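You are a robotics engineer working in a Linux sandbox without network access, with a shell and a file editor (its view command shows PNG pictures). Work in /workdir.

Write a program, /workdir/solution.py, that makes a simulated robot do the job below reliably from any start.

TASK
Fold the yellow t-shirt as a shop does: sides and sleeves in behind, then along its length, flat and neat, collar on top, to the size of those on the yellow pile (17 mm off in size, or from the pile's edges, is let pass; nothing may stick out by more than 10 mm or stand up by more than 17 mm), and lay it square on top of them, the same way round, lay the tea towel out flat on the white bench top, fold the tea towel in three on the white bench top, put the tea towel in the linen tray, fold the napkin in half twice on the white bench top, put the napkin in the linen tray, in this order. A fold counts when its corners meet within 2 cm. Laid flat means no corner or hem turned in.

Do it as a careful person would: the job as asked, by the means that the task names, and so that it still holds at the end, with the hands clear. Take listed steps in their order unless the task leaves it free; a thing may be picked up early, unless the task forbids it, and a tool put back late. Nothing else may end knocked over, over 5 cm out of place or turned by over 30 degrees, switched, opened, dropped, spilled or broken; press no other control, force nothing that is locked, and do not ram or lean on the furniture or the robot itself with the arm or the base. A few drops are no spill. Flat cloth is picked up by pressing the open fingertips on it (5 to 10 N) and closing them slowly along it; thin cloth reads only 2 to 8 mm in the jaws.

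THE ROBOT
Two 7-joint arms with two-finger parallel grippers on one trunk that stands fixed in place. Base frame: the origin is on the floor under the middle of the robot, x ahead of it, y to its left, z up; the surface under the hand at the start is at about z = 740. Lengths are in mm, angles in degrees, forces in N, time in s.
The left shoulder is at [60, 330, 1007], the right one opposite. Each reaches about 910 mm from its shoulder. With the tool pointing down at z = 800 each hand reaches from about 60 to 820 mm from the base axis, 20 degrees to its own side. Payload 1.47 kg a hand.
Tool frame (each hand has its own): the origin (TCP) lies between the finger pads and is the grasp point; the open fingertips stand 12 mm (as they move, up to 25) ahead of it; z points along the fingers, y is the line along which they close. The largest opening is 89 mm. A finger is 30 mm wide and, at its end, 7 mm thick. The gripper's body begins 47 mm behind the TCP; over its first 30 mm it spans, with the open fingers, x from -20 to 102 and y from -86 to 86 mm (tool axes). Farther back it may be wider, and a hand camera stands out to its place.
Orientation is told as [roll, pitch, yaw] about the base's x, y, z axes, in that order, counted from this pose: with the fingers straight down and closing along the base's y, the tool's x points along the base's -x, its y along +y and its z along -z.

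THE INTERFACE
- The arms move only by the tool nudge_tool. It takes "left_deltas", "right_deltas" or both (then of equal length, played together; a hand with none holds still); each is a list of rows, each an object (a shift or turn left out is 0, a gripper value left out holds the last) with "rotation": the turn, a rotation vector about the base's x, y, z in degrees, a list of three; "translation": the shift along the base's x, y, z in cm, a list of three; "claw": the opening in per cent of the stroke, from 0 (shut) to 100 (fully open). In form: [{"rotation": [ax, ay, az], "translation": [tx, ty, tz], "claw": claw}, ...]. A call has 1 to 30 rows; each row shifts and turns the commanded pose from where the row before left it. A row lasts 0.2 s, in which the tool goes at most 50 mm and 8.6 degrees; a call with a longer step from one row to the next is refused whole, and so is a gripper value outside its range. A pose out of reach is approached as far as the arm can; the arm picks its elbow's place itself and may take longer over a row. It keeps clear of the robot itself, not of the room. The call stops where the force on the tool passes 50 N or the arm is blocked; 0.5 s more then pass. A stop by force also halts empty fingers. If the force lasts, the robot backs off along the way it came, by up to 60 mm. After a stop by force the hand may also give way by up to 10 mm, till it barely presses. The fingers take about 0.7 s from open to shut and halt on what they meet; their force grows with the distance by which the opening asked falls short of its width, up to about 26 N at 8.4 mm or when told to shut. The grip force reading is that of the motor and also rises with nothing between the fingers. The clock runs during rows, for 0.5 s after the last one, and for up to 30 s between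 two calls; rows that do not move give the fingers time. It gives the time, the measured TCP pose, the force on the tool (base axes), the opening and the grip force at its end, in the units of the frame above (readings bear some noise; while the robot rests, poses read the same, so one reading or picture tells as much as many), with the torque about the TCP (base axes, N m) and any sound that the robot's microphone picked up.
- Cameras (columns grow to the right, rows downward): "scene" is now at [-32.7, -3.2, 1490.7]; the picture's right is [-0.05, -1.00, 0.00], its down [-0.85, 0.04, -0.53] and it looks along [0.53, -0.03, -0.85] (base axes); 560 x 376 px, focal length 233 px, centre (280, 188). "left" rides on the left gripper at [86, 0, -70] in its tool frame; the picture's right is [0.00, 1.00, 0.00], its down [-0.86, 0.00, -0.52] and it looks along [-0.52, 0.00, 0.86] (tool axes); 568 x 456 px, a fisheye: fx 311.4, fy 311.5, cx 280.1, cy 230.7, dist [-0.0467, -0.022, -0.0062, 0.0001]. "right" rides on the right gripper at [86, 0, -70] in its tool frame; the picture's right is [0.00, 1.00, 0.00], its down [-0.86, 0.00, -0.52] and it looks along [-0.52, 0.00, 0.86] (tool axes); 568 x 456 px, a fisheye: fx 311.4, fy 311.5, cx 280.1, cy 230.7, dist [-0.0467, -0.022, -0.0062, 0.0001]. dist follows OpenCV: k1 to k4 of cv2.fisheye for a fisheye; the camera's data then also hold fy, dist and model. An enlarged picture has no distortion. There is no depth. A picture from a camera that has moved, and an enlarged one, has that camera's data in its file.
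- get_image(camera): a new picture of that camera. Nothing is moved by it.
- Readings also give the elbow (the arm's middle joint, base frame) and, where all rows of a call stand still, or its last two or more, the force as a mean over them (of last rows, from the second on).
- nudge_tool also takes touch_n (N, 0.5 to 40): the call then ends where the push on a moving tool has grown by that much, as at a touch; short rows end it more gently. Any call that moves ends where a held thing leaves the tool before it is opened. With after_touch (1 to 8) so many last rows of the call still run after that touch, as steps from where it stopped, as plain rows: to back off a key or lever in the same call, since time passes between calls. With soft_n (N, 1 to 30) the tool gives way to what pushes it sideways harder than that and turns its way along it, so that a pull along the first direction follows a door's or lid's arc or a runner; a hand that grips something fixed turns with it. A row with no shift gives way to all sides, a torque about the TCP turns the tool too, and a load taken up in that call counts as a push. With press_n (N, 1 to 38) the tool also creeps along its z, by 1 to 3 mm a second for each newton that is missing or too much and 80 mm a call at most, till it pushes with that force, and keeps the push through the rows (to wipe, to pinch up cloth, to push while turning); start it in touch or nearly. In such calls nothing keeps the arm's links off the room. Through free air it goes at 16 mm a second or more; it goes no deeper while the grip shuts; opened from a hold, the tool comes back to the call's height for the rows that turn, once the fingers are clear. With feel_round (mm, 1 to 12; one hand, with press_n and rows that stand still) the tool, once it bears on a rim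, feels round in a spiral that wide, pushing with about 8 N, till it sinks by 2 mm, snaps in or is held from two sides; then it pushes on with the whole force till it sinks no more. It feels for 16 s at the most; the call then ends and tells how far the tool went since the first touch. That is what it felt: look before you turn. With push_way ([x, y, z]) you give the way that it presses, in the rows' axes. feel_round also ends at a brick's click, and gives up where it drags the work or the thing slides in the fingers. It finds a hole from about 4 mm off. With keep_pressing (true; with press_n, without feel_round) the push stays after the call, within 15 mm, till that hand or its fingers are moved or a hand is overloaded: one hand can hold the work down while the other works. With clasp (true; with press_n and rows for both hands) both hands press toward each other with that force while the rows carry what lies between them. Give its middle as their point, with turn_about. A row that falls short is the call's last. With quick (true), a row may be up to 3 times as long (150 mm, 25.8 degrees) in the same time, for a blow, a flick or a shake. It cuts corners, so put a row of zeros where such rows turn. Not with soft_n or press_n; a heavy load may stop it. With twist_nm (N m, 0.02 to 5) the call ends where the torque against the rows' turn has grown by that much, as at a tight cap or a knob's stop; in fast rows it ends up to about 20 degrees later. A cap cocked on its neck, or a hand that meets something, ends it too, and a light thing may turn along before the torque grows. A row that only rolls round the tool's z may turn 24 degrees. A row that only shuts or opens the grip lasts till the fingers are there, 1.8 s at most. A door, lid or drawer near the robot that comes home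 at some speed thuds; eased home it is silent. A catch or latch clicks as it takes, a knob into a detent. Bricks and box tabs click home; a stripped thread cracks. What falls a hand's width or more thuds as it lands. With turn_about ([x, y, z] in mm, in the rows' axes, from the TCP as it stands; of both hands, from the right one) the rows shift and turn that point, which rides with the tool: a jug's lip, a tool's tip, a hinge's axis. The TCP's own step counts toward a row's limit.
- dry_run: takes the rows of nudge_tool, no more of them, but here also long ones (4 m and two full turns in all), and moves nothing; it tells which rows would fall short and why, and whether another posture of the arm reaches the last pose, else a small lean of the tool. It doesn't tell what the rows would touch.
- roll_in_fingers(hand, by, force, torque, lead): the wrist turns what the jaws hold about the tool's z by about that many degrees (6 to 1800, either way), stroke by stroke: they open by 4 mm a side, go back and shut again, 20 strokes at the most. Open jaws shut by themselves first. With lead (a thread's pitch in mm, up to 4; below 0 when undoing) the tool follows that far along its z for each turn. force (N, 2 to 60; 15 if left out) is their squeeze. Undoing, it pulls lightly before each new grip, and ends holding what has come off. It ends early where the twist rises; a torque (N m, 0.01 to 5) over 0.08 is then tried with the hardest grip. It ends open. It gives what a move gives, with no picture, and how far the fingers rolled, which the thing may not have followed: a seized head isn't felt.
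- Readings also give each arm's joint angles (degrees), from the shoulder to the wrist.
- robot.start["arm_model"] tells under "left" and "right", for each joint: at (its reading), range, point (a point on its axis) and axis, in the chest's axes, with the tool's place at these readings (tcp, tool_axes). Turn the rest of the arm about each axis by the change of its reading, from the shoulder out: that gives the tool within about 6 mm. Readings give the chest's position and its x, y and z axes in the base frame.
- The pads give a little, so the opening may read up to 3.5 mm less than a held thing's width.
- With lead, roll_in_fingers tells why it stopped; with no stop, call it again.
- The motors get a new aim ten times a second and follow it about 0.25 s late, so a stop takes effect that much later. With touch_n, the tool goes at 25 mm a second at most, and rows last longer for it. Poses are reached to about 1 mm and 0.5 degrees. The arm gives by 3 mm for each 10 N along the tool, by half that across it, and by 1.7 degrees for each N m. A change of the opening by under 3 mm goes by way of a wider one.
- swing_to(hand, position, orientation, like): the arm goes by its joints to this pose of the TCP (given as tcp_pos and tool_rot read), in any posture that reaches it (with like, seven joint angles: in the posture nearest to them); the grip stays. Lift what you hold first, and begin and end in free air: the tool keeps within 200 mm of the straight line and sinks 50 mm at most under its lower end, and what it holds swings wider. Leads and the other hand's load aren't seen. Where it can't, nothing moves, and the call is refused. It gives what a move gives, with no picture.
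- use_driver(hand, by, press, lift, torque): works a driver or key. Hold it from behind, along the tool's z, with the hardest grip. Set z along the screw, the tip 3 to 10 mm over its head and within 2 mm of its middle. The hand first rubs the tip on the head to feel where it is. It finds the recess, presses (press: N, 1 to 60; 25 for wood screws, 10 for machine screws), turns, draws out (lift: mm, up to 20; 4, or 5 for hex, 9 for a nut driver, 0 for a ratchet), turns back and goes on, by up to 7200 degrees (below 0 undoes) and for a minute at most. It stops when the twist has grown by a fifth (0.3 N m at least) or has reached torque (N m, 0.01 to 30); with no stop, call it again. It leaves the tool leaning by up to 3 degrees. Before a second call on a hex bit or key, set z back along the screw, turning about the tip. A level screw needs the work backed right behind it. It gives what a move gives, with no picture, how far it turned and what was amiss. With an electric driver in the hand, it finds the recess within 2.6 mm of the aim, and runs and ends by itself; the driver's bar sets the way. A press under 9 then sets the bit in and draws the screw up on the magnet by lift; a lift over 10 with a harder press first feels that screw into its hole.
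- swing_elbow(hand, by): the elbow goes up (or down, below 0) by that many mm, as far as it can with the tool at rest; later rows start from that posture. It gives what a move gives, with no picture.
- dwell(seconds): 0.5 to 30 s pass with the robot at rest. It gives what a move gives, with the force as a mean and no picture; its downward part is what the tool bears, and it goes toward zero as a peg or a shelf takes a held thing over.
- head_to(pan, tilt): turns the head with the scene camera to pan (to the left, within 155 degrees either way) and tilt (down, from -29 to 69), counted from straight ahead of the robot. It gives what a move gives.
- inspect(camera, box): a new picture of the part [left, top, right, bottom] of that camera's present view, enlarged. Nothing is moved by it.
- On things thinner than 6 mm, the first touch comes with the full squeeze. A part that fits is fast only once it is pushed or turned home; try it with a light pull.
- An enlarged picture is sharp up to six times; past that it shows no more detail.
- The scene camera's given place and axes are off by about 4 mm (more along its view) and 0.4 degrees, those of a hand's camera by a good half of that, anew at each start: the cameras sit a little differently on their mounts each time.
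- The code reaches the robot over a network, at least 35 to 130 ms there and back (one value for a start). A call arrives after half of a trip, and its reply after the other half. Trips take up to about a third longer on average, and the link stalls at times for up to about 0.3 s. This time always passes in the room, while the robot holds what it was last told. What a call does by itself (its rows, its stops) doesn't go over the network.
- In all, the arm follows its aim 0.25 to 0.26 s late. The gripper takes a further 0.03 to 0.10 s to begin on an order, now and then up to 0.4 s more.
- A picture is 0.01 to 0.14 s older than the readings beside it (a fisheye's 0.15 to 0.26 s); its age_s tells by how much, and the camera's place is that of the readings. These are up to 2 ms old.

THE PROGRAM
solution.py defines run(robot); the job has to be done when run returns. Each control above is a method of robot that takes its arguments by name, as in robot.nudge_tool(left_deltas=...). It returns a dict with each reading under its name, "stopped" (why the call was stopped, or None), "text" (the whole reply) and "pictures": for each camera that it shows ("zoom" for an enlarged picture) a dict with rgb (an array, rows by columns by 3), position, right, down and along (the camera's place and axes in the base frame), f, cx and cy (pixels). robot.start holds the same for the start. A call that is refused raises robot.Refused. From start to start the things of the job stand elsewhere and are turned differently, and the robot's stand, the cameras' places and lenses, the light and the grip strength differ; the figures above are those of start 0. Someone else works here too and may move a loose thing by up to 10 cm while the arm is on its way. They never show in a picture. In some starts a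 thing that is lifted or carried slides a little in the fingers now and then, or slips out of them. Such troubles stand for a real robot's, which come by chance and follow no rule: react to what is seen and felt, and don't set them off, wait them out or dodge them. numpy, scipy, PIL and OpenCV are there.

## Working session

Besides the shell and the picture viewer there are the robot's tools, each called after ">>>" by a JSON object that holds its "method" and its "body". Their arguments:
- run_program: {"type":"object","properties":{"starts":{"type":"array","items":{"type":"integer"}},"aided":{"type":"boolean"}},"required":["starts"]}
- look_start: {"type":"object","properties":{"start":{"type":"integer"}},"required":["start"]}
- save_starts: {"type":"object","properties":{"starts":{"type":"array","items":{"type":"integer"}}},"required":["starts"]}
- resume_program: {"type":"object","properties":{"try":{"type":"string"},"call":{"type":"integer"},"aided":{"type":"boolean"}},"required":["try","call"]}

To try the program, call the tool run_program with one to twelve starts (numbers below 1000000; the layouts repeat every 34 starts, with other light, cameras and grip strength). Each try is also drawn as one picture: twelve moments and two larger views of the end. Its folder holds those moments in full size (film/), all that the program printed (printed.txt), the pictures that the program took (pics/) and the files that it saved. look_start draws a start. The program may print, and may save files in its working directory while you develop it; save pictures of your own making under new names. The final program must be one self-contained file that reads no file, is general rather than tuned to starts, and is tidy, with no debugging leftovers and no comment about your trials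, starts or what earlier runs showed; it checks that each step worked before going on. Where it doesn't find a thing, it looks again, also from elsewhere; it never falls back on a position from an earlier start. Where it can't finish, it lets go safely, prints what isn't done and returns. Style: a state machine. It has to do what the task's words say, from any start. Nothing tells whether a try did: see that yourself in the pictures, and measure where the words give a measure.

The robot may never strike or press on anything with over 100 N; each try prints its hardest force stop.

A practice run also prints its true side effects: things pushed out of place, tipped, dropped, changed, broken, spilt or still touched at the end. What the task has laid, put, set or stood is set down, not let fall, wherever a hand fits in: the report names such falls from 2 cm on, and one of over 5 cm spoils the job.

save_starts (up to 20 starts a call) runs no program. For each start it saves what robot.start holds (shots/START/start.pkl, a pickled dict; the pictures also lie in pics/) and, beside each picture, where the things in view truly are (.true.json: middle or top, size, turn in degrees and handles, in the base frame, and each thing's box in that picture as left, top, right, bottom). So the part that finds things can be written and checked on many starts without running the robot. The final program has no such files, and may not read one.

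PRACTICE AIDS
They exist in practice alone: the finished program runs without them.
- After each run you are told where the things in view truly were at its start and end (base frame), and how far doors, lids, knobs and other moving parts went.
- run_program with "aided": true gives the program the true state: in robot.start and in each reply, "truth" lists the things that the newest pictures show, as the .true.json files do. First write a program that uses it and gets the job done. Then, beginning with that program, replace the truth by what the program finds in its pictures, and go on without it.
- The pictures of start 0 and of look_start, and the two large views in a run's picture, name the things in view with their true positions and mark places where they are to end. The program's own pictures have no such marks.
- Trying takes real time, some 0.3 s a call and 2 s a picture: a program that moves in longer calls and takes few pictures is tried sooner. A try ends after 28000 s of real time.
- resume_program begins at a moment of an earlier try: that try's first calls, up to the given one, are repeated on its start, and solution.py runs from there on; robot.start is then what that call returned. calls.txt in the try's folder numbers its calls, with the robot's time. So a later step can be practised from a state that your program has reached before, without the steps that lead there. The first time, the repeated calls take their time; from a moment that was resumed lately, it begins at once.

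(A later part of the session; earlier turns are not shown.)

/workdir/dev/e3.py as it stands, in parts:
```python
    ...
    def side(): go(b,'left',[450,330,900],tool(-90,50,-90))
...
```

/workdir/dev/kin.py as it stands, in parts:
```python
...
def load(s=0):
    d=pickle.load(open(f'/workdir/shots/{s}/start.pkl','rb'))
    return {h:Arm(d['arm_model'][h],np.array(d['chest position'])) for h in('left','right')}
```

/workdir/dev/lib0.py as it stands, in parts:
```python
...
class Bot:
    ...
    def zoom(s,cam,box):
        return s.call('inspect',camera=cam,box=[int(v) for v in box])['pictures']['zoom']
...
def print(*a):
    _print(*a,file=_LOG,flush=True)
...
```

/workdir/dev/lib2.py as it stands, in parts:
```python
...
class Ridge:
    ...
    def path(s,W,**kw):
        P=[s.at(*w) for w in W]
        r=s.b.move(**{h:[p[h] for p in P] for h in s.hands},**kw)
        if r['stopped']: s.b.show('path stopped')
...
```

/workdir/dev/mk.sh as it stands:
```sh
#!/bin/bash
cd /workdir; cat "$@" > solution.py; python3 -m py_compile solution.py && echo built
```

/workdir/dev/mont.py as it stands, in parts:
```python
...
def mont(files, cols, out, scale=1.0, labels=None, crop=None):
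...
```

View /workdir/view/a.png

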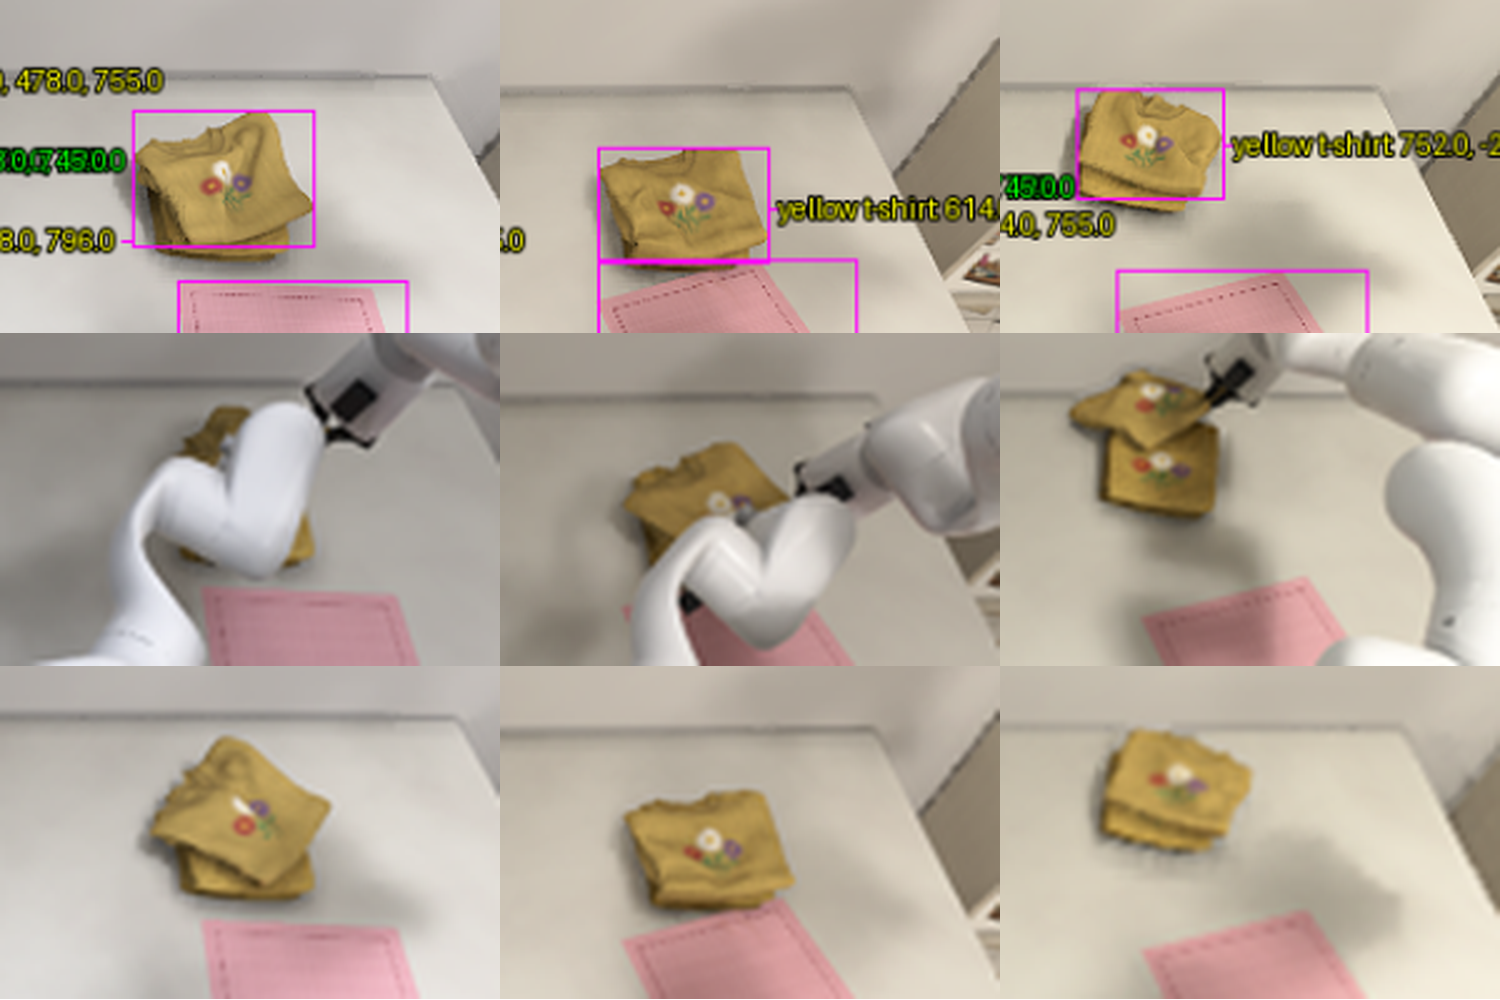

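```bash
cd /workdir; ls keep/r19/019_start3/pics | head -20; cat keep/r19/019_start3/pics/*_zoom.json | head -c 700; echo; python3 -c "
from PIL import Image; import glob
print([Image.open(f).size for f in glob.glob('keep/r19/019_start3/pics/*zoom.png')])
import pickle; s=pickle.load(open('shots/1/start.pkl','rb')); print(s.keys()); print({k:(v if k!='rgb' else v.shape) for k,v in s['pictures']['left'].items()}); print({k:(v if k!='rgb' else v.shape) for k,v in s['pictures']['scene'].items()})"; cat keep/r19/019_start3/printed.txt | head; cat dev/mont.py; grep -h "cannot go on" runs/*/log.txt runs/*/calls.txt | head -3 | cut -c1-300
```

```text
000_left.json
000_left.png
000_right.json
000_right.png
000_scene.json
000_scene.png
005_scene.json
005_scene.png
041_scene.json
041_scene.png
042_zoom.json
042_zoom.png
060_scene.json
060_scene.png
061_zoom.json
061_zoom.png
078_scene.json
078_scene.png
079_zoom.json
079_zoom.png
{"position": [-32.6, 0.1, 1490.8], "right": [0.0013, -1.0, 0.0], "down": [-0.8488, -0.0011, -0.5287], "along": [0.5287, 0.0007, -0.8488], "f": 620.8, "cx": 308.9, "cy": 149.1, "age_s": 0.088}{"position": [-32.5, 0.0, 1490.8], "right": [0.0012, -1.0, 0.0], "down": [-0.8489, -0.001, -0.5286], "along": [0.5286, 0.0006, -0.8489], "f": 822.6, "cx": 306.6, "cy": 262.9, "age_s": 0.092}{"position": [-32.5, 0.1, 1490.8], "right": [0.0013, -1.0, 0.0], "down": [-0.8489, -0.0011, -0.5286], "along": [0.5286, 0.0007, -0.8489], "f": 1017.9, "cx": 300.6, "cy": 179.8, "age_s": 0.1}{"position": [-32.6, 0.1, 1490.8], "right": [0.0014, -1.0, 0.0], "down": [-0.8488, -0.0012, -0.5287], "along": [0.5287, 0.0007, -
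[(560, 376), (560, 376), (560, 376), (560, 376), (560, 376), (560, 376), (560, 376)]
dict_keys(['stopped', 'text', 'clock', 'left_tcp_pos', 'left_tool_rot', 'left_ft_force', 'left_moment', 'left_gripper_width', 'left_gripper_force', 'left_joint angles', 'left_elbow', 'right_tcp_pos', 'right_tool_rot', 'right_ft_force', 'right_moment', 'right_gripper_width', 'right_gripper_force', 'right_joint angles', 'right_elbow', 'chest position', 'chest axes', 'head pan, tilt', 'pictures', 'arm_model'])
{'position': array([ 340.8,  182.6, 1143.4]), 'right': array([-6.e-04,  1.e+00, -3.e-04]), 'down': array([8.552e-01, 7.000e-04, 5.183e-01]), 'along': array([ 5.183e-01,  1.000e-04, -8.552e-01]), 'f': 311.4, 'cx': 280.1, 'cy': 230.7, 'fy': 311.5, 'dist': array([-0.0467, -0.022 , -0.0062,  0.0001]), 'model': 'fisheye', 'age_s': 0.168, 'rgb': (456, 568, 3)}
{'position': array([ -33.6,   -8.5, 1490.2]), 'right': array([-0.1224, -0.9925,  0.    ]), 'down': array([-0.8468,  0.1044, -0.5216]), 'along': array([ 0.5177, -0.0638, -0.8532]), 'f': 258.8, 'cx': 280.0, 'cy': 188.0, 'age_s': 0.037, 'rgb': (376, 560, 3)}
import cv2, numpy as np, sys
def mont(files, cols, out, scale=1.0, labels=None, crop=None):
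    ims=[]
    for i,f in enumerate(files):
        im=cv2.imread(f) if isinstance(f,str) else f.copy()
        if crop: im=im[crop[1]:crop[3],crop[0]:crop[2]]
        if scale!=1: im=cv2.resize(im,None,fx=scale,fy=scale,interpolation=cv2.INTER_CUBIC if scale>1 else cv2.INTER_AREA)
        im=np.ascontiguousarray(im)
        if labels: cv2.putText(im,str(labels[i]),(4,16),0,0.55,(0,0,255),2)
        ims.append(im)
    h=max(i.shape[0] for i in ims); w=max(i.shape[1] for i in ims)
    rows=(len(ims)+cols-1)//cols
    M=np.zeros((rows*h,cols*w,3),np.uint8)
    for k,im in enumerate(ims):
        M[k//cols*h:k//cols*h+im.shape[0],k%cols*w:k%cols*w+im.shape[1]]=im
    cv2.imwrite(out,M)
[52.9 real 391] closing stop=stopped in row 1: the simulation cannot go on; the commanded pose is now the measured one
pinch 113 [('l', 75.6, 0.6, np.float64(1009.4))] stopped in row 1: the simulation cannot go on; the commanded pose is now the measured one
```

```bash
mkdir -p /workdir/src; cd /workdir; cat > src/a_core.py <<'E'
"""Fold the t-shirt onto its pile, then fold the tea towel and the napkin into the linen tray.

Lengths are in mm and angles in degrees, in the base frame; heights count from the bench top.
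A cloth is folded by pinching up a ridge along the fold line, lifting it and laying it over.
"""
import math

import cv2
import numpy as np
from scipy.optimize import least_squares
from scipy.spatial.transform import Rotation

HANDS = ("left", "right")
SIDE = {"left": 1, "right": -1}
SHOULDER = {hand: np.array([60.0, 330.0 * SIDE[hand], 1007.0]) for hand in HANDS}
WRIST_REACH = 628.0
STROKE = 89.0
BENCH_Z = 740.0
HELD = 0.6                                  # the jaws read more than this with cloth in them
STILL = {"translation": [0, 0, 0]}


class Failed(Exception):
    """A step did not work; the text tells what is amiss."""


class Halted(Exception):
    """The robot takes no more orders."""


# ---------------------------------------------------------------- geometry

def unit(degrees):
    return np.array([math.cos(math.radians(degrees)), math.sin(math.radians(degrees))])


def bearing(vector):
    return math.degrees(math.atan2(vector[1], vector[0]))


def length(vector):
    return float(np.linalg.norm(vector))


def nearest(angle, to=0.0, period=360.0):
    """The angle, shifted by whole periods to lie nearest to another."""
    return to + (angle - to + period / 2) % period - period / 2


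def orient(heading, tilt=0.0, roll=0.0):
    """Tool axes. The heading is the camera's side; the fingers close square to it.

    A tilt points the fingers toward the heading, a roll to its left.
    """
    return Rotation.from_euler("yxz", [-tilt, roll, heading], degrees=True).as_matrix() @ np.diag([1.0, -1.0, -1.0])


def tip_ahead(opening):
    return float(np.interp(opening, [0, 20, 35, 53, 70, 89], [25, 24.8, 23.8, 21.5, 17.8, 12]))


def wrist_distance(hand, position, axes):
    flange = position - axes[:, 2] * 247
    aside = SHOULDER[hand] - flange
    aside -= axes[:, 2] * (aside @ axes[:, 2])
    return length(flange + aside / length(aside) * 76 - SHOULDER[hand])


def within_reach(hand, xy, axes, place):
    """The pose place(axes), with the fingers leaning away from the shoulder as far as the reach needs."""
    hinge = np.r_[unit(bearing(np.asarray(xy) - SHOULDER[hand][:2]) - 90), 0]
    for lean in range(0, 72, 2):
        leaning = Rotation.from_rotvec(hinge * lean, degrees=True).as_matrix() @ axes
        position = place(leaning)
        if wrist_distance(hand, position, leaning) <= WRIST_REACH:
            break
    return position, leaning


def pose(hand, xy, height, heading, tilt=0.0, roll=0.0, opening=3.0):
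    """The pose with the fingertips over xy and their lowest corner at that height."""
    def place(axes):
        corner = 15 * abs(axes[2, 0]) + (opening / 2 + 7) * abs(axes[2, 1])
        return np.array([xy[0], xy[1], BENCH_Z + height + corner]) - axes[:, 2] * tip_ahead(opening)
    return within_reach(hand, xy, orient(heading, tilt, roll), place)


def viewpoint(hand, xy, height, heading, distance):
    """The pose from which the hand's camera sees a point clear of the fingers."""
    sight = np.array([-math.sin(math.radians(18)), 0, math.cos(math.radians(18))])
    def place(axes):
        return np.array([xy[0], xy[1], BENCH_Z + height]) - axes @ (sight * distance + [86, 0, -70])
    return within_reach(hand, xy, orient(heading, 18), place)


def roll_pitch_yaw(axes):
    return Rotation.from_matrix(axes @ orient(180)).as_euler("xyz", degrees=True)


# ---------------------------------------------------------------- arms

class Arms:
    """Moves the two arms and keeps their latest readings."""

    def __init__(self, robot):
        self.robot = robot
        self.readings = dict(robot.start)

    def call(self, name, **arguments):
        reply = getattr(self.robot, name)(**arguments)
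        self.readings.update(reply)
        if "cannot go on" in (reply.get("stopped") or ""):
            raise Halted(reply["stopped"])
        return reply

    def position(self, hand):
        return np.array(self.readings[hand + "_tcp_pos"], float)

    def axes(self, hand):
        return Rotation.from_euler("xyz", self.readings[hand + "_tool_rot"], degrees=True).as_matrix() @ orient(180)

    def opening(self, hand):
        return self.readings[hand + "_gripper_width"]

    def tip(self, hand):
        return self.position(hand) + self.axes(hand)[:, 2] * tip_ahead(self.opening(hand))

    def play(self, rows, **options):
        """Plays each hand's rows; returns why they were stopped, or None."""
        for first in range(0, len(next(iter(rows.values()))), 30):
            part = {hand + "_deltas": own[first:first + 30] for hand, own in rows.items()}
            stopped = self.call("nudge_tool", **part, **options)["stopped"]
            if stopped:
                return stopped
        return None

    def move(self, steps, speed=200, turn=40, rest=0, **options):
        """Goes through steps, each {hand: (position, axes[, opening])}; None keeps a value."""
        now = {hand: (self.position(hand), self.axes(hand)) for hand in steps[0]}
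        rows = {hand: [] for hand in now}
        for step in steps:
            legs, count = {}, 1
            for hand, goal in step.items():
                position, axes, opening = (tuple(goal) + (None, None))[:3]
                position = now[hand][0] if position is None else np.asarray(position, float)
                axes = now[hand][1] if axes is None else axes
                shift = position - now[hand][0]
                spin = Rotation.from_matrix(axes @ now[hand][1].T).as_rotvec(degrees=True)
                count = max(count, math.ceil(length(shift) / speed / 0.2), math.ceil(length(spin) / turn / 0.2))
                legs[hand], now[hand] = (shift, spin, opening), (position, axes)
            for hand, (shift, spin, opening) in legs.items():
                row = {"translation": (shift / count / 10).tolist(), "rotation": (spin / count).tolist()}
                if opening is not None:
                    row["claw"] = claw(opening)
                rows[hand] += [row] * count
        return self.play({hand: own + [STILL] * rest for hand, own in rows.items()}, **options)

    def shift(self, hands, *offsets, **options):
        """Goes through offsets from the present positions; their y counts outward on each side."""
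        return self.move([{hand: (self.position(hand) + np.multiply(offset, [1, SIDE[hand], 1]),) for hand in hands}
                          for offset in offsets], **options)

    def open(self, hands, opening):
        self.move([{hand: (None, None, opening) for hand in hands}], rest=1)

    def swing(self, hand, goal):
        """Goes through free air to a pose, with the elbow up."""
        position, axes = goal[:2]
        angles = roll_pitch_yaw(axes)
        wrist = bearing(position - axes[:, 2] * 150 - SHOULDER[hand])
        like = [-SIDE[hand] * wrist, 20, 0, 100, 0, 60, (SIDE[hand] * (angles[2] - wrist)) % 360 - 180]
        self.call("swing_to", hand=hand, position=np.asarray(position, float).tolist(), orientation=angles.tolist(),
                  like=[float(angle) for angle in like])

    def stow(self, hands=HANDS):
        """Takes the hands out of the scene camera's way."""
        for hand in hands:
            goal = np.array([470.0, 500.0 * SIDE[hand], 1030.0])
            if length(self.position(hand) - goal) > 10:
                self.swing(hand, (goal, orient(0)))


def claw(opening):
    return float(np.clip(opening / STROKE * 100, 0, 100))


E
cat > dev/hook.py <<'E'
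# ---- dev hooks
import time, pickle, builtins
np.set_printoptions(precision=1, suppress=True, linewidth=200)
_LOG=open('log.txt','w')
def log(*a): builtins.print(*a,file=_LOG,flush=True)
def truth(arms,name): return [t for t in arms.readings.get('truth',[]) if t['name']==name]
_KEEP=[]
def keep(tag,pic,arms):
    p=dict(pic); p['rgb']=cv2.imencode('.png',np.ascontiguousarray(pic['rgb']))[1]
    _KEEP.append((tag,p,arms.readings.get('truth')))
def dump(): pickle.dump(_KEEP,open('keep.pkl','wb'))
E
cat > dev/s1.py <<'E'
def proj(c,P):
    d=np.atleast_2d(np.asarray(P,float))-c['position']; z=d@c['along']
    return np.stack([c['cx']+c['f']*(d@c['right'])/z,c['cy']+c['f']*(d@c['down'])/z],-1)
def run(robot):
    a=Arms(robot); T={}
    def pic(tag,cam):
        p=a.call('get_image',camera=cam)['pictures'][cam]; keep(tag,p,a)
        for t in sorted(a.readings['truth'],key=lambda t:t.get('centre',[0,0,0])[2]): T[t['name']]=t
        return p
    def zoom(tag,xy,dx,dy):
        x,y=xy[:2]; uv=proj(S,[[x+i*dx,y+j*dy,750] for i in(-1,1) for j in(-1,1)])
        box=[max(0,uv[:,0].min()),max(0,uv[:,1].min()),min(560,uv[:,0].max()),min(376,uv[:,1].max())]
        keep(tag,a.call('inspect',camera='scene',box=[int(v) for v in box])['pictures']['zoom'],a)
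    def look(tag,h,xy,z,hd,d):
        try: a.swing(h,viewpoint(h,xy,z,hd,d)); pic(tag,h)
        except robot.Refused as e: log(tag,'refused',str(e)[:150])
    try:
        a.stow(); a.call('head_to',pan=0,tilt=58); S=pic('scene','scene'); pic('stowl','left'); pic('stowr','right')
        sh=np.array(T['yellow t-shirt']['centre'][:2]); nk=np.array(T['napkin']['centre'][:2])
        zoom('shirt',sh,270,310); zoom('napkin',nk,200,200); zoom('towel',T['tea towel']['centre'],160,200)
        pl=np.array(T['folded yellow t-shirt']['centre'][:2]); zoom('pile',pl,170,170)
        tr=np.array(T['linen tray']['centre'][:2]); zoom('tray',tr,220,220)
        look('shirt+','left',sh,0,70,480); look('shirt-','left',sh,0,-110,480); look('tray','left',tr,0,bearing(tr-[60,330]),400)
        a.stow(['left'])
        look('napkin+','right',nk,0,90,400); look('napkin-','right',nk,0,-90,400)
        hd=bearing(pl-[60,-330])
        for k,dy in enumerate((-40,40)):
            p,R=viewpoint('right',pl,42,hd,300); p=p+np.r_[unit(hd+90)*dy,0]
            if k: a.move([{'right':(p,R)}])
            else: a.swing('right',(p,R))
            pic('pile%d'%k,'right')
            keep('pilez%d'%k,a.call('inspect',camera='right',box=[100,20,470,300])['pictures']['zoom'],a)
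        log('lean',math.degrees(math.acos(-R[2,2])))
    except Exception as e: log('EXC',repr(e)[:300])
    _KEEP.append(('T',None,T)); dump()
E
dev/mk.sh src/a_core.py dev/hook.py dev/s1.py; python3 - <<'E'
import pickle
print({pickle.load(open(f'/workdir/shots/{s}/start.pkl','rb'))['pictures']['scene'].get('model') for s in range(34)})
import sys; sys.path.insert(0,'/workdir/src')
from a_core import *
print(roll_pitch_yaw(orient(0)),roll_pitch_yaw(orient(180)),roll_pitch_yaw(orient(30,10,5)), orient(180))
E
```

```text
built
{None}
[   0.    0. -180.] [0. 0. 0.] [  -5.07673302    9.9615581  -150.88044702] [[-1.0000000e+00  1.2246468e-16  0.0000000e+00]
 [ 1.2246468e-16  1.0000000e+00  0.0000000e+00]
 [ 0.0000000e+00  0.0000000e+00 -1.0000000e+00]]
```

>>> {"method": "run_program", "body": {"starts": [0,1,2,3,4,5,6,7,8,9,10,11], "aided": true}}

```text
start 0: the program ran to its end; ended at 36 s after 28 calls; force stops 0; side effects: none; picture: runs/020_start0/film.png
truly, at the start (base frame, mm): yellow t-shirt middle [456.0, 120.0, 742.0], its own corners (two of the hem, then the upper outer ends) [[225.0, 287.0, 742.0], [225.0, -46.0, 742.0], [571.0, -132.0, 743.0], [571.0, 372.0, 743.0]], the middle of its top edge [659.0, 120.0, 742.0], 100% lying open; tea towel middle [357.0, 483.0, 758.0], its own corners [[300.0, 550.0, 741.0], [388.0, 618.0, 752.0], [407.0, 367.0, 741.0], [280.0, 355.0, 741.0]], 28% lying open; white bench top top [565.0, 120.0, 740.0], turned 90.0 degrees; tray top [602.0, 702.0, 745.0], turned -95.0 degrees; napkin middle [387.0, -344.0, 740.0], its own corners [[219.0, -254.0, 740.0], [298.0, -513.0, 740.0], [555.0, -432.0, 740.0], [478.0, -177.0, 740.0]], 100% lying open; linen tray middle [602.0, 702.0, 755.0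], turned -95.0 degrees; folded yellow t-shirt middle [632.0, -317.0, 771.0], turned -88.0 degrees; folded yellow t-shirt middle [637.0, -310.0, 750.0], turned -91.0 degrees
truly, at the end (base frame, mm): yellow t-shirt middle [456.0, 120.0, 742.0], its own corners (two of the hem, then the upper outer ends) [[225.0, 287.0, 742.0], [225.0, -46.0, 742.0], [571.0, -132.0, 743.0], [571.0, 372.0, 743.0]], the middle of its top edge [659.0, 120.0, 742.0], 100% lying open; tea towel middle [357.0, 483.0, 758.0], its own corners [[300.0, 550.0, 741.0], [388.0, 618.0, 752.0], [407.0, 367.0, 741.0], [280.0, 355.0, 741.0]], 28% lying open; white bench top top [565.0, 120.0, 740.0], turned 90.0 degrees; tray top [602.0, 702.0, 745.0], turned -95.0 degrees; napkin middle [387.0, -344.0, 740.0], its own corners [[219.0, -254.0, 740.0], [298.0, -513.0, 740.0], [555.0, -432.0, 740.0], [478.0, -177.0, 740.0]], 100% lying open; folded yellow t-shirt middle [632.0, -317.0, 771.0], turned -88.0 degrees; folded yellow t-shirt middle [637.0, -310.0, 750.0], turned -91.0 degrees; linen tray middle [602.0, 702.0, 755.0], turned -95.0 degrees

start 1: the program ran to its end; ended at 32 s after 28 calls; force stops 0; side effects: none; picture: runs/020_start1/film.png
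truly, at the start (base frame, mm): yellow t-shirt middle [456.0, -30.0, 742.0], its own corners (two of the hem, then the upper outer ends) [[225.0, 137.0, 742.0], [225.0, -196.0, 742.0], [571.0, -282.0, 743.0], [571.0, 223.0, 743.0]], the middle of its top edge [659.0, -30.0, 742.0], 100% lying open; tea towel middle [357.0, 333.0, 758.0], its own corners [[300.0, 400.0, 741.0], [387.0, 468.0, 752.0], [407.0, 217.0, 741.0], [280.0, 205.0, 741.0]], 28% lying open; white bench top top [565.0, -30.0, 740.0], turned 90.0 degrees; tray top [652.0, 369.0, 745.0], turned -4.0 degrees; napkin middle [384.0, -475.0, 740.0], its own corners [[239.0, -351.0, 740.0], [260.0, -620.0, 740.0], [529.0, -599.0, 740.0], [508.0, -330.0, 740.0]], 100% lying open; linen tray middle [652.0, 369.0, 755.0], turned -4.0 degrees
truly, at the end (base frame, mm): yellow t-shirt middle [456.0, -30.0, 742.0], its own corners (two of the hem, then the upper outer ends) [[225.0, 137.0, 742.0], [225.0, -196.0, 742.0], [571.0, -282.0, 743.0], [571.0, 223.0, 743.0]], the middle of its top edge [659.0, -30.0, 742.0], 100% lying open; tea towel middle [357.0, 333.0, 758.0], its own corners [[300.0, 400.0, 741.0], [387.0, 468.0, 752.0], [407.0, 217.0, 741.0], [280.0, 205.0, 741.0]], 28% lying open; white bench top top [565.0, -30.0, 740.0], turned 90.0 degrees; tray top [652.0, 369.0, 745.0], turned -4.0 degrees; napkin middle [384.0, -475.0, 740.0], its own corners [[239.0, -351.0, 740.0], [260.0, -620.0, 740.0], [529.0, -599.0, 740.0], [508.0, -330.0, 740.0]], 100% lying open; folded yellow t-shirt middle [772.0, -317.0, 771.0], turned -68.0 degrees; folded yellow t-shirt middle [775.0, -309.0, 750.0], turned -71.0 degrees; linen tray middle [652.0, 369.0, 755.0], turned -4.0 degrees

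start 2: the program ran to its end; ended at 37 s after 28 calls; force stops 0; side effects: none; picture: runs/020_start2/film.png
truly, at the start (base frame, mm): yellow t-shirt middle [456.0, 70.0, 742.0], its own corners (two of the hem, then the upper outer ends) [[224.0, 237.0, 742.0], [225.0, -96.0, 742.0], [571.0, -182.0, 743.0], [571.0, 323.0, 743.0]], the middle of its top edge [659.0, 70.0, 742.0], 100% lying open; tea towel middle [357.0, 433.0, 758.0], its own corners [[300.0, 500.0, 741.0], [387.0, 568.0, 752.0], [407.0, 317.0, 741.0], [280.0, 305.0, 741.0]], 28% lying open; white bench top top [565.0, 70.0, 740.0], turned 90.0 degrees; tray top [704.0, 574.0, 745.0], turned -97.0 degrees; napkin middle [363.0, -372.0, 740.0], its own corners [[196.0, -280.0, 740.0], [271.0, -539.0, 740.0], [530.0, -464.0, 740.0], [455.0, -205.0, 740.0]], 100% lying open; linen tray middle [704.0, 574.0, 755.0], turned -97.0 degrees; folded yellow t-shirt middle [754.0, -271.0, 771.0], turned -101.0 degrees; folded yellow t-shirt middle [761.0, -266.0, 750.0], turned -104.0 degrees
truly, at the end (base frame, mm): yellow t-shirt middle [456.0, 70.0, 742.0], its own corners (two of the hem, then the upper outer ends) [[224.0, 237.0, 742.0], [225.0, -96.0, 742.0], [571.0, -182.0, 743.0], [571.0, 323.0, 743.0]], the middle of its top edge [659.0, 70.0, 742.0], 100% lying open; tea towel middle [357.0, 433.0, 758.0], its own corners [[300.0, 500.0, 741.0], [387.0, 568.0, 752.0], [407.0, 317.0, 741.0], [280.0, 305.0, 741.0]], 28% lying open; white bench top top [565.0, 70.0, 740.0], turned 90.0 degrees; tray top [704.0, 574.0, 745.0], turned -97.0 degrees; napkin middle [363.0, -372.0, 740.0], its own corners [[196.0, -280.0, 740.0], [271.0, -539.0, 740.0], [530.0, -464.0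, 740.0], [455.0, -205.0, 740.0]], 100% lying open; folded yellow t-shirt middle [754.0, -271.0, 771.0], turned -101.0 degrees; folded yellow t-shirt middle [761.0, -266.0, 750.0], turned -104.0 degrees; linen tray middle [704.0, 574.0, 755.0], turned -97.0 degrees

start 3: the program ran to its end; ended at 34 s after 28 calls; force stops 0; side effects: none; picture: runs/020_start3/film.png
truly, at the start (base frame, mm): yellow t-shirt middle [456.0, 20.0, 742.0], its own corners (two of the hem, then the upper outer ends) [[224.0, 187.0, 742.0], [225.0, -146.0, 742.0], [571.0, -232.0, 743.0], [571.0, 273.0, 743.0]], the middle of its top edge [659.0, 20.0, 742.0], 100% lying open; tea towel middle [357.0, 383.0, 758.0], its own corners [[300.0, 450.0, 741.0], [387.0, 518.0, 752.0], [407.0, 267.0, 741.0], [280.0, 255.0, 741.0]], 28% lying open; white bench top top [565.0, 20.0, 740.0], turned 90.0 degrees; tray top [746.0, 478.0, 745.0], turned 84.0 degrees; napkin middle [367.0, -411.0, 740.0], its own corners [[239.0, -269.0, 740.0], [226.0, -539.0, 740.0], [495.0, -552.0, 740.0], [509.0, -283.0, 740.0]], 100% lying open; folded yellow t-shirt middle [645.0, -354.0, 771.0], turned -90.0 degrees; folded yellow t-shirt middle [651.0, -348.0, 750.0], turned -93.0 degrees
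truly, at the end (base frame, mm): yellow t-shirt middle [456.0, 20.0, 742.0], its own corners (two of the hem, then the upper outer ends) [[224.0, 187.0, 742.0], [225.0, -146.0, 742.0], [571.0, -232.0, 743.0], [571.0, 273.0, 743.0]], the middle of its top edge [659.0, 20.0, 742.0], 100% lying open; tea towel middle [357.0, 383.0, 758.0], its own corners [[300.0, 450.0, 741.0], [387.0, 518.0, 752.0], [407.0, 267.0, 741.0], [280.0, 255.0, 741.0]], 28% lying open; white bench top top [565.0, 20.0, 740.0], turned 90.0 degrees; tray top [746.0, 478.0, 745.0], turned 84.0 degrees; napkin middle [367.0, -411.0, 740.0], its own corners [[239.0, -269.0, 740.0], [226.0, -539.0, 740.0], [495.0, -552.0, 740.0], [509.0, -283.0, 740.0]], 100% lying open; folded yellow t-shirt middle [645.0, -354.0, 771.0], turned -90.0 degrees; folded yellow t-shirt middle [651.0, -348.0, 750.0], turned -93.0 degrees; linen tray middle [746.0, 478.0, 755.0], turned 84.0 degrees

start 4: the program ran to its end; ended at 8 s after 9 calls; force stops 0; side effects: none; picture: runs/020_start4/film.png
truly, at the start (base frame, mm): yellow t-shirt middle [506.0, -30.0, 742.0], its own corners (two of the hem, then the upper outer ends) [[275.0, 137.0, 742.0], [275.0, -196.0, 742.0], [621.0, -282.0, 743.0], [621.0, 223.0, 743.0]], the middle of its top edge [709.0, -30.0, 742.0], 100% lying open; tea towel middle [407.0, 333.0, 758.0], its own corners [[350.0, 400.0, 741.0], [437.0, 468.0, 752.0], [457.0, 217.0, 741.0], [330.0, 205.0, 741.0]], 28% lying open; white bench top top [615.0, -30.0, 740.0], turned 90.0 degrees; tray top [683.0, 450.0, 745.0], turned -74.0 degrees; napkin middle [413.0, -451.0, 740.0], its own corners [[283.0, -311.0, 740.0], [273.0, -581.0, 740.0], [543.0, -591.0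, 740.0], [553.0, -321.0, 740.0]], 100% lying open; folded yellow t-shirt middle [828.0, -337.0, 771.0], turned -99.0 degrees; folded yellow t-shirt middle [834.0, -332.0, 750.0], turned -101.0 degrees
truly, at the end (base frame, mm): yellow t-shirt middle [506.0, -30.0, 742.0], its own corners (two of the hem, then the upper outer ends) [[275.0, 137.0, 742.0], [275.0, -196.0, 742.0], [621.0, -282.0, 743.0], [621.0, 223.0, 743.0]], the middle of its top edge [709.0, -30.0, 742.0], 100% lying open; tea towel middle [407.0, 333.0, 758.0], its own corners [[350.0, 400.0, 741.0], [437.0, 468.0, 752.0], [457.0, 217.0, 741.0], [330.0, 205.0, 741.0]], 28% lying open; white bench top top [615.0, -30.0, 740.0], turned 90.0 degrees; tray top [683.0, 450.0, 745.0], turned -74.0 degrees; napkin middle [413.0, -451.0, 740.0], its own corners [[283.0, -311.0, 740.0], [273.0, -581.0, 740.0], [543.0, -591.0, 740.0], [553.0, -321.0, 740.0]], 100% lying open; linen tray middle [683.0, 450.0, 755.0], turned -74.0 degrees

start 5: the program ran to its end; ended at 10 s after 9 calls; force stops 0; side effects: none; picture: runs/020_start5/film.png
truly, at the start (base frame, mm): yellow t-shirt middle [456.0, 20.0, 742.0], its own corners (two of the hem, then the upper outer ends) [[224.0, 187.0, 742.0], [225.0, -146.0, 742.0], [571.0, -232.0, 743.0], [571.0, 273.0, 743.0]], the middle of its top edge [659.0, 20.0, 742.0], 100% lying open; tea towel middle [357.0, 383.0, 758.0], its own corners [[300.0, 450.0, 741.0], [387.0, 518.0, 752.0], [407.0, 267.0, 741.0], [280.0, 255.0, 741.0]], 28% lying open; white bench top top [565.0, 20.0, 740.0], turned 90.0 degrees; tray top [640.0, 499.0, 745.0], turned 96.0 degrees; napkin middle [375.0, -413.0, 740.0], its own corners [[243.0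, -275.0, 740.0], [238.0, -545.0, 740.0], [508.0, -550.0, 740.0], [513.0, -280.0, 740.0]], 100% lying open; linen tray middle [640.0, 499.0, 755.0], turned 96.0 degrees; folded yellow t-shirt middle [794.0, -233.0, 771.0], turned -95.0 degrees
truly, at the end (base frame, mm): yellow t-shirt middle [456.0, 20.0, 742.0], its own corners (two of the hem, then the upper outer ends) [[224.0, 187.0, 742.0], [225.0, -146.0, 742.0], [571.0, -232.0, 743.0], [571.0, 273.0, 743.0]], the middle of its top edge [659.0, 20.0, 742.0], 100% lying open; tea towel middle [357.0, 383.0, 758.0], its own corners [[300.0, 450.0, 741.0], [387.0, 518.0, 752.0], [407.0, 267.0, 741.0], [280.0, 255.0, 741.0]], 28% lying open; white bench top top [565.0, 20.0, 740.0], turned 90.0 degrees; tray top [640.0, 499.0, 745.0], turned 96.0 degrees; napkin middle [375.0, -413.0, 740.0], its own corners [[243.0, -275.0, 740.0], [238.0, -545.0, 740.0], [508.0, -550.0, 740.0], [513.0, -280.0, 740.0]], 100% lying open; linen tray middle [640.0, 499.0, 755.0], turned 96.0 degrees

start 6: the program ran to its end; ended at 35 s after 28 calls; force stops 0; side effects: none; picture: runs/020_start6/film.png
truly, at the start (base frame, mm): yellow t-shirt middle [506.0, -30.0, 742.0], its own corners (two of the hem, then the upper outer ends) [[275.0, 137.0, 742.0], [275.0, -196.0, 742.0], [621.0, -282.0, 743.0], [621.0, 223.0, 743.0]], the middle of its top edge [709.0, -30.0, 742.0], 100% lying open; tea towel middle [407.0, 333.0, 758.0], its own corners [[350.0, 400.0, 741.0], [437.0, 468.0, 752.0], [457.0, 217.0, 741.0], [330.0, 205.0, 741.0]], 28% lying open; white bench top top [615.0, -30.0, 740.0], turned 90.0 degrees; tray top [765.0, 442.0, 745.0], turned 61.0 degrees; napkin middle [425.0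, -462.0, 740.0], its own corners [[277.0, -341.0, 740.0], [305.0, -610.0, 740.0], [573.0, -582.0, 740.0], [546.0, -314.0, 740.0]], 100% lying open
truly, at the end (base frame, mm): yellow t-shirt middle [506.0, -30.0, 742.0], its own corners (two of the hem, then the upper outer ends) [[275.0, 137.0, 742.0], [275.0, -196.0, 742.0], [621.0, -282.0, 743.0], [621.0, 223.0, 743.0]], the middle of its top edge [709.0, -30.0, 742.0], 100% lying open; tea towel middle [407.0, 333.0, 758.0], its own corners [[350.0, 400.0, 741.0], [437.0, 468.0, 752.0], [457.0, 217.0, 741.0], [330.0, 205.0, 741.0]], 28% lying open; white bench top top [615.0, -30.0, 740.0], turned 90.0 degrees; tray top [765.0, 442.0, 745.0], turned 61.0 degrees; napkin middle [425.0, -462.0, 740.0], its own corners [[277.0, -341.0, 740.0], [305.0, -610.0, 740.0], [573.0, -582.0, 740.0], [546.0, -314.0, 740.0]], 100% lying open; folded yellow t-shirt middle [811.0, -400.0, 771.0], turned -82.0 degrees; folded yellow t-shirt middle [816.0, -394.0, 750.0], turned -84.0 degrees; linen tray middle [765.0, 442.0, 755.0], turned 61.0 degrees

start 7: the program ran to its end; ended at 34 s after 28 calls; force stops 0; side effects: none; picture: runs/020_start7/film.png
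truly, at the start (base frame, mm): yellow t-shirt middle [456.0, 70.0, 742.0], its own corners (two of the hem, then the upper outer ends) [[225.0, 237.0, 742.0], [225.0, -96.0, 742.0], [571.0, -182.0, 743.0], [571.0, 322.0, 743.0]], the middle of its top edge [659.0, 70.0, 742.0], 100% lying open; tea towel middle [357.0, 433.0, 758.0], its own corners [[300.0, 500.0, 741.0], [388.0, 568.0, 752.0], [407.0, 317.0, 741.0], [280.0, 305.0, 741.0]], 28% lying open; white bench top top [565.0, 70.0, 740.0], turned 90.0 degrees; tray top [726.0, 598.0, 745.0], turned 84.0 degrees; napkin middle [359.0, -361.0, 740.0], its own corners [[248.0, -206.0, 740.0], [204.0, -472.0, 740.0], [470.0, -516.0, 740.0], [514.0, -250.0, 740.0]], 100% lying open
truly, at the end (base frame, mm): yellow t-shirt middle [456.0, 70.0, 742.0], its own corners (two of the hem, then the upper outer ends) [[225.0, 237.0, 742.0], [225.0, -96.0, 742.0], [571.0, -182.0, 743.0], [571.0, 322.0, 743.0]], the middle of its top edge [659.0, 70.0, 742.0], 100% lying open; tea towel middle [357.0, 433.0, 758.0], its own corners [[300.0, 500.0, 741.0], [388.0, 568.0, 752.0], [407.0, 317.0, 741.0], [280.0, 305.0, 741.0]], 28% lying open; white bench top top [565.0, 70.0, 740.0], turned 90.0 degrees; tray top [726.0, 598.0, 745.0], turned 84.0 degrees; napkin middle [359.0, -361.0, 740.0], its own corners [[248.0, -206.0, 740.0], [204.0, -472.0, 740.0], [470.0, -516.0, 740.0], [514.0, -250.0, 740.0]], 100% lying open; folded yellow t-shirt middle [639.0, -356.0, 771.0], turned -81.0 degrees; folded yellow t-shirt middle [644.0, -349.0, 750.0], turned -84.0 degrees; linen tray middle [726.0, 598.0, 755.0], turned 84.0 degrees

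start 8: the program ran to its end; ended at 35 s after 28 calls; force stops 0; side effects: none; picture: runs/020_start8/film.png
truly, at the start (base frame, mm): yellow t-shirt middle [456.0, 20.0, 742.0], its own corners (two of the hem, then the upper outer ends) [[225.0, 187.0, 742.0], [225.0, -146.0, 742.0], [571.0, -232.0, 743.0], [571.0, 272.0, 743.0]], the middle of its top edge [659.0, 20.0, 742.0], 100% lying open; tea towel middle [357.0, 383.0, 758.0], its own corners [[300.0, 450.0, 741.0], [388.0, 518.0, 752.0], [407.0, 267.0, 741.0], [280.0, 255.0, 741.0]], 28% lying open; white bench top top [565.0, 20.0, 740.0], turned 90.0 degrees; tray top [697.0, 553.0, 745.0], turned 104.0 degrees; napkin middle [368.0, -408.0, 740.0], its own corners [[250.0, -258.0, 740.0], [218.0, -526.0, 740.0], [486.0, -558.0, 740.0], [518.0, -290.0, 740.0]], 100% lying open; folded yellow t-shirt middle [650.0, -355.0, 771.0], turned -87.0 degrees; folded yellow t-shirt middle [656.0, -348.0, 750.0], turned -89.0 degrees
truly, at the end (base frame, mm): yellow t-shirt middle [456.0, 20.0, 742.0], its own corners (two of the hem, then the upper outer ends) [[225.0, 187.0, 742.0], [225.0, -146.0, 742.0], [571.0, -232.0, 743.0], [571.0, 272.0, 743.0]], the middle of its top edge [659.0, 20.0, 742.0], 100% lying open; tea towel middle [357.0, 383.0, 758.0], its own corners [[300.0, 450.0, 741.0], [388.0, 518.0, 752.0], [407.0, 267.0, 741.0], [280.0, 255.0, 741.0]], 28% lying open; white bench top top [565.0, 20.0, 740.0], turned 90.0 degrees; tray top [697.0, 553.0, 745.0], turned 104.0 degrees; napkin middle [368.0, -408.0, 740.0], its own corners [[250.0, -258.0, 740.0], [218.0, -526.0, 740.0], [486.0, -558.0, 740.0], [518.0, -290.0, 740.0]], 100% lying open; folded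 yellow t-shirt middle [650.0, -355.0, 771.0], turned -87.0 degrees; folded yellow t-shirt middle [656.0, -348.0, 750.0], turned -89.0 degrees; linen tray middle [697.0, 553.0, 755.0], turned 104.0 degrees

start 9: the program ran to its end; ended at 36 s after 28 calls; force stops 0; side effects: none; picture: runs/020_start9/film.png
truly, at the start (base frame, mm): yellow t-shirt middle [456.0, 70.0, 742.0], its own corners (two of the hem, then the upper outer ends) [[224.0, 237.0, 742.0], [225.0, -96.0, 742.0], [571.0, -182.0, 743.0], [571.0, 323.0, 743.0]], the middle of its top edge [659.0, 70.0, 742.0], 100% lying open; tea towel middle [357.0, 433.0, 758.0], its own corners [[300.0, 500.0, 741.0], [387.0, 568.0, 752.0], [407.0, 317.0, 741.0], [280.0, 305.0, 741.0]], 28% lying open; white bench top top [565.0, 70.0, 740.0], turned 90.0 degrees; tray top [742.0, 691.0, 745.0], turned 101.0 degrees; napkin middle [345.0, -375.0, 740.0], its own corners [[186.0, -269.0, 740.0], [239.0, -534.0, 740.0], [504.0, -481.0, 740.0], [451.0, -216.0, 740.0]], 100% lying open
truly, at the end (base frame, mm): yellow t-shirt middle [456.0, 70.0, 742.0], its own corners (two of the hem, then the upper outer ends) [[224.0, 237.0, 742.0], [225.0, -96.0, 742.0], [571.0, -182.0, 743.0], [571.0, 323.0, 743.0]], the middle of its top edge [659.0, 70.0, 742.0], 100% lying open; tea towel middle [357.0, 433.0, 758.0], its own corners [[300.0, 500.0, 741.0], [387.0, 568.0, 752.0], [407.0, 317.0, 741.0], [280.0, 305.0, 741.0]], 28% lying open; white bench top top [565.0, 70.0, 740.0], turned 90.0 degrees; tray top [742.0, 691.0, 745.0], turned 101.0 degrees; napkin middle [345.0, -375.0, 740.0], its own corners [[186.0, -269.0, 740.0], [239.0, -534.0, 740.0], [504.0, -481.0, 740.0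], [451.0, -216.0, 740.0]], 100% lying open; folded yellow t-shirt middle [767.0, -292.0, 771.0], turned -113.0 degrees; folded yellow t-shirt middle [774.0, -289.0, 750.0], turned -116.0 degrees; linen tray middle [742.0, 691.0, 755.0], turned 101.0 degrees

start 10: the program ran to its end; ended at 35 s after 28 calls; force stops 0; side effects: none; picture: runs/020_start10/film.png
truly, at the start (base frame, mm): yellow t-shirt middle [456.0, 70.0, 742.0], its own corners (two of the hem, then the upper outer ends) [[224.0, 237.0, 742.0], [225.0, -96.0, 742.0], [571.0, -182.0, 743.0], [571.0, 323.0, 743.0]], the middle of its top edge [659.0, 70.0, 742.0], 100% lying open; tea towel middle [357.0, 433.0, 758.0], its own corners [[300.0, 500.0, 741.0], [387.0, 568.0, 752.0], [407.0, 317.0, 741.0], [280.0, 305.0, 741.0]], 28% lying open; white bench top top [565.0, 70.0, 740.0], turned 90.0 degrees; tray top [679.0, 525.0, 745.0], turned -21.0 degrees; napkin middle [334.0, -362.0, 740.0], its own corners [[187.0, -241.0, 740.0], [213.0, -509.0, 740.0], [482.0, -483.0, 740.0], [455.0, -214.0, 740.0]], 100% lying open; linen tray middle [679.0, 525.0, 755.0], turned -21.0 degrees
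truly, at the end (base frame, mm): yellow t-shirt middle [456.0, 70.0, 742.0], its own corners (two of the hem, then the upper outer ends) [[224.0, 237.0, 742.0], [225.0, -96.0, 742.0], [571.0, -182.0, 743.0], [571.0, 323.0, 743.0]], the middle of its top edge [659.0, 70.0, 742.0], 100% lying open; tea towel middle [357.0, 433.0, 758.0], its own corners [[300.0, 500.0, 741.0], [387.0, 568.0, 752.0], [407.0, 317.0, 741.0], [280.0, 305.0, 741.0]], 28% lying open; white bench top top [565.0, 70.0, 740.0], turned 90.0 degrees; tray top [679.0, 525.0, 745.0], turned -21.0 degrees; napkin middle [334.0, -362.0, 740.0], its own corners [[187.0, -241.0, 740.0], [213.0, -509.0, 740.0], [482.0, -483.0, 740.0], [455.0, -214.0, 740.0]], 100% lying open; folded yellow t-shirt middle [709.0, -313.0, 771.0], turned -80.0 degrees; folded yellow t-shirt middle [713.0, -306.0, 750.0], turned -82.0 degrees; linen tray middle [679.0, 525.0, 755.0], turned -21.0 degrees

start 11: the program ran to its end; ended at 33 s after 28 calls; force stops 0; side effects: none; picture: runs/020_start11/film.png
truly, at the start (base frame, mm): yellow t-shirt middle [456.0, -30.0, 742.0], its own corners (two of the hem, then the upper outer ends) [[225.0, 137.0, 742.0], [225.0, -196.0, 742.0], [571.0, -282.0, 743.0], [571.0, 222.0, 743.0]], the middle of its top edge [659.0, -30.0, 742.0], 100% lying open; tea towel middle [357.0, 333.0, 758.0], its own corners [[300.0, 400.0, 741.0], [388.0, 468.0, 752.0], [407.0, 217.0, 741.0], [280.0, 205.0, 741.0]], 28% lying open; white bench top top [565.0, -30.0, 740.0], turned 90.0 degrees; tray top [565.0, 643.0, 745.0], turned -8.0 degrees; napkin middle [386.0, -473.0, 740.0], its own corners [[256.0, -333.0, 740.0], [246.0, -603.0, 740.0], [516.0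, -613.0, 740.0], [526.0, -343.0, 740.0]], 100% lying open
truly, at the end (base frame, mm): yellow t-shirt middle [456.0, -30.0, 742.0], its own corners (two of the hem, then the upper outer ends) [[225.0, 137.0, 742.0], [225.0, -196.0, 742.0], [571.0, -282.0, 743.0], [571.0, 222.0, 743.0]], the middle of its top edge [659.0, -30.0, 742.0], 100% lying open; tea towel middle [357.0, 333.0, 758.0], its own corners [[300.0, 400.0, 741.0], [388.0, 468.0, 752.0], [407.0, 217.0, 741.0], [280.0, 205.0, 741.0]], 28% lying open; white bench top top [565.0, -30.0, 740.0], turned 90.0 degrees; tray top [565.0, 643.0, 745.0], turned -8.0 degrees; napkin middle [386.0, -473.0, 740.0], its own corners [[256.0, -333.0, 740.0], [246.0, -603.0, 740.0], [516.0, -613.0, 740.0], [526.0, -343.0, 740.0]], 100% lying open; folded yellow t-shirt middle [692.0, -431.0, 771.0], turned -92.0 degrees; folded yellow t-shirt middle [698.0, -425.0, 750.0], turned -95.0 degrees; linen tray middle [565.0, 643.0, 755.0], turned -8.0 degrees
```

```bash
cd /workdir; cat runs/020_*/log.txt | tr '\n' ';' | cut -c1-900; echo; mkdir -p keep/s20; for d in runs/020_*; do cp $d/keep.pkl keep/s20/${d##*start}.pkl; done
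cat > dev/k.py <<'E'
import pickle,cv2,numpy as np,glob,sys
sys.path.insert(0,'/workdir/dev'); sys.path.insert(0,'/workdir/src')
from mont import mont
def load(f):
    out=[]
    for tag,p,t in pickle.load(open(f,'rb')):
        if p is not None and 'rgb' in p: p=dict(p); p['rgb']=cv2.imdecode(p['rgb'],1)
        out.append((tag,p,t))
    return out
def show(ims,cols,scale=1,labels=None): mont([np.ascontiguousarray(i[...,::-1]) for i in ims],cols,'/workdir/view/a.png',scale=scale,labels=labels)
E
python3 - <<'E'
import sys; sys.path.insert(0,'/workdir/dev')
from k import *
K=[k for k in load('/workdir/keep/s20/6.pkl') if k[1] is not None and k[0] not in('stowl','pile1')]
show([k[1]['rgb'] for k in K],4,.8,[k[0] for k in K])
E
```

```text
lean 17.999999999999986;lean 17.999999999999986;lean 18.00000000000001;lean 17.999999999999986;lean 17.999999999999968;lean 17.999999999999968;EXC KeyError('folded yellow t-shirt');EXC KeyError('folded yellow t-shirt');lean 17.999999999999986;lean 17.999999999999986;lean 17.999999999999968;lean 18.00000000000001;
```

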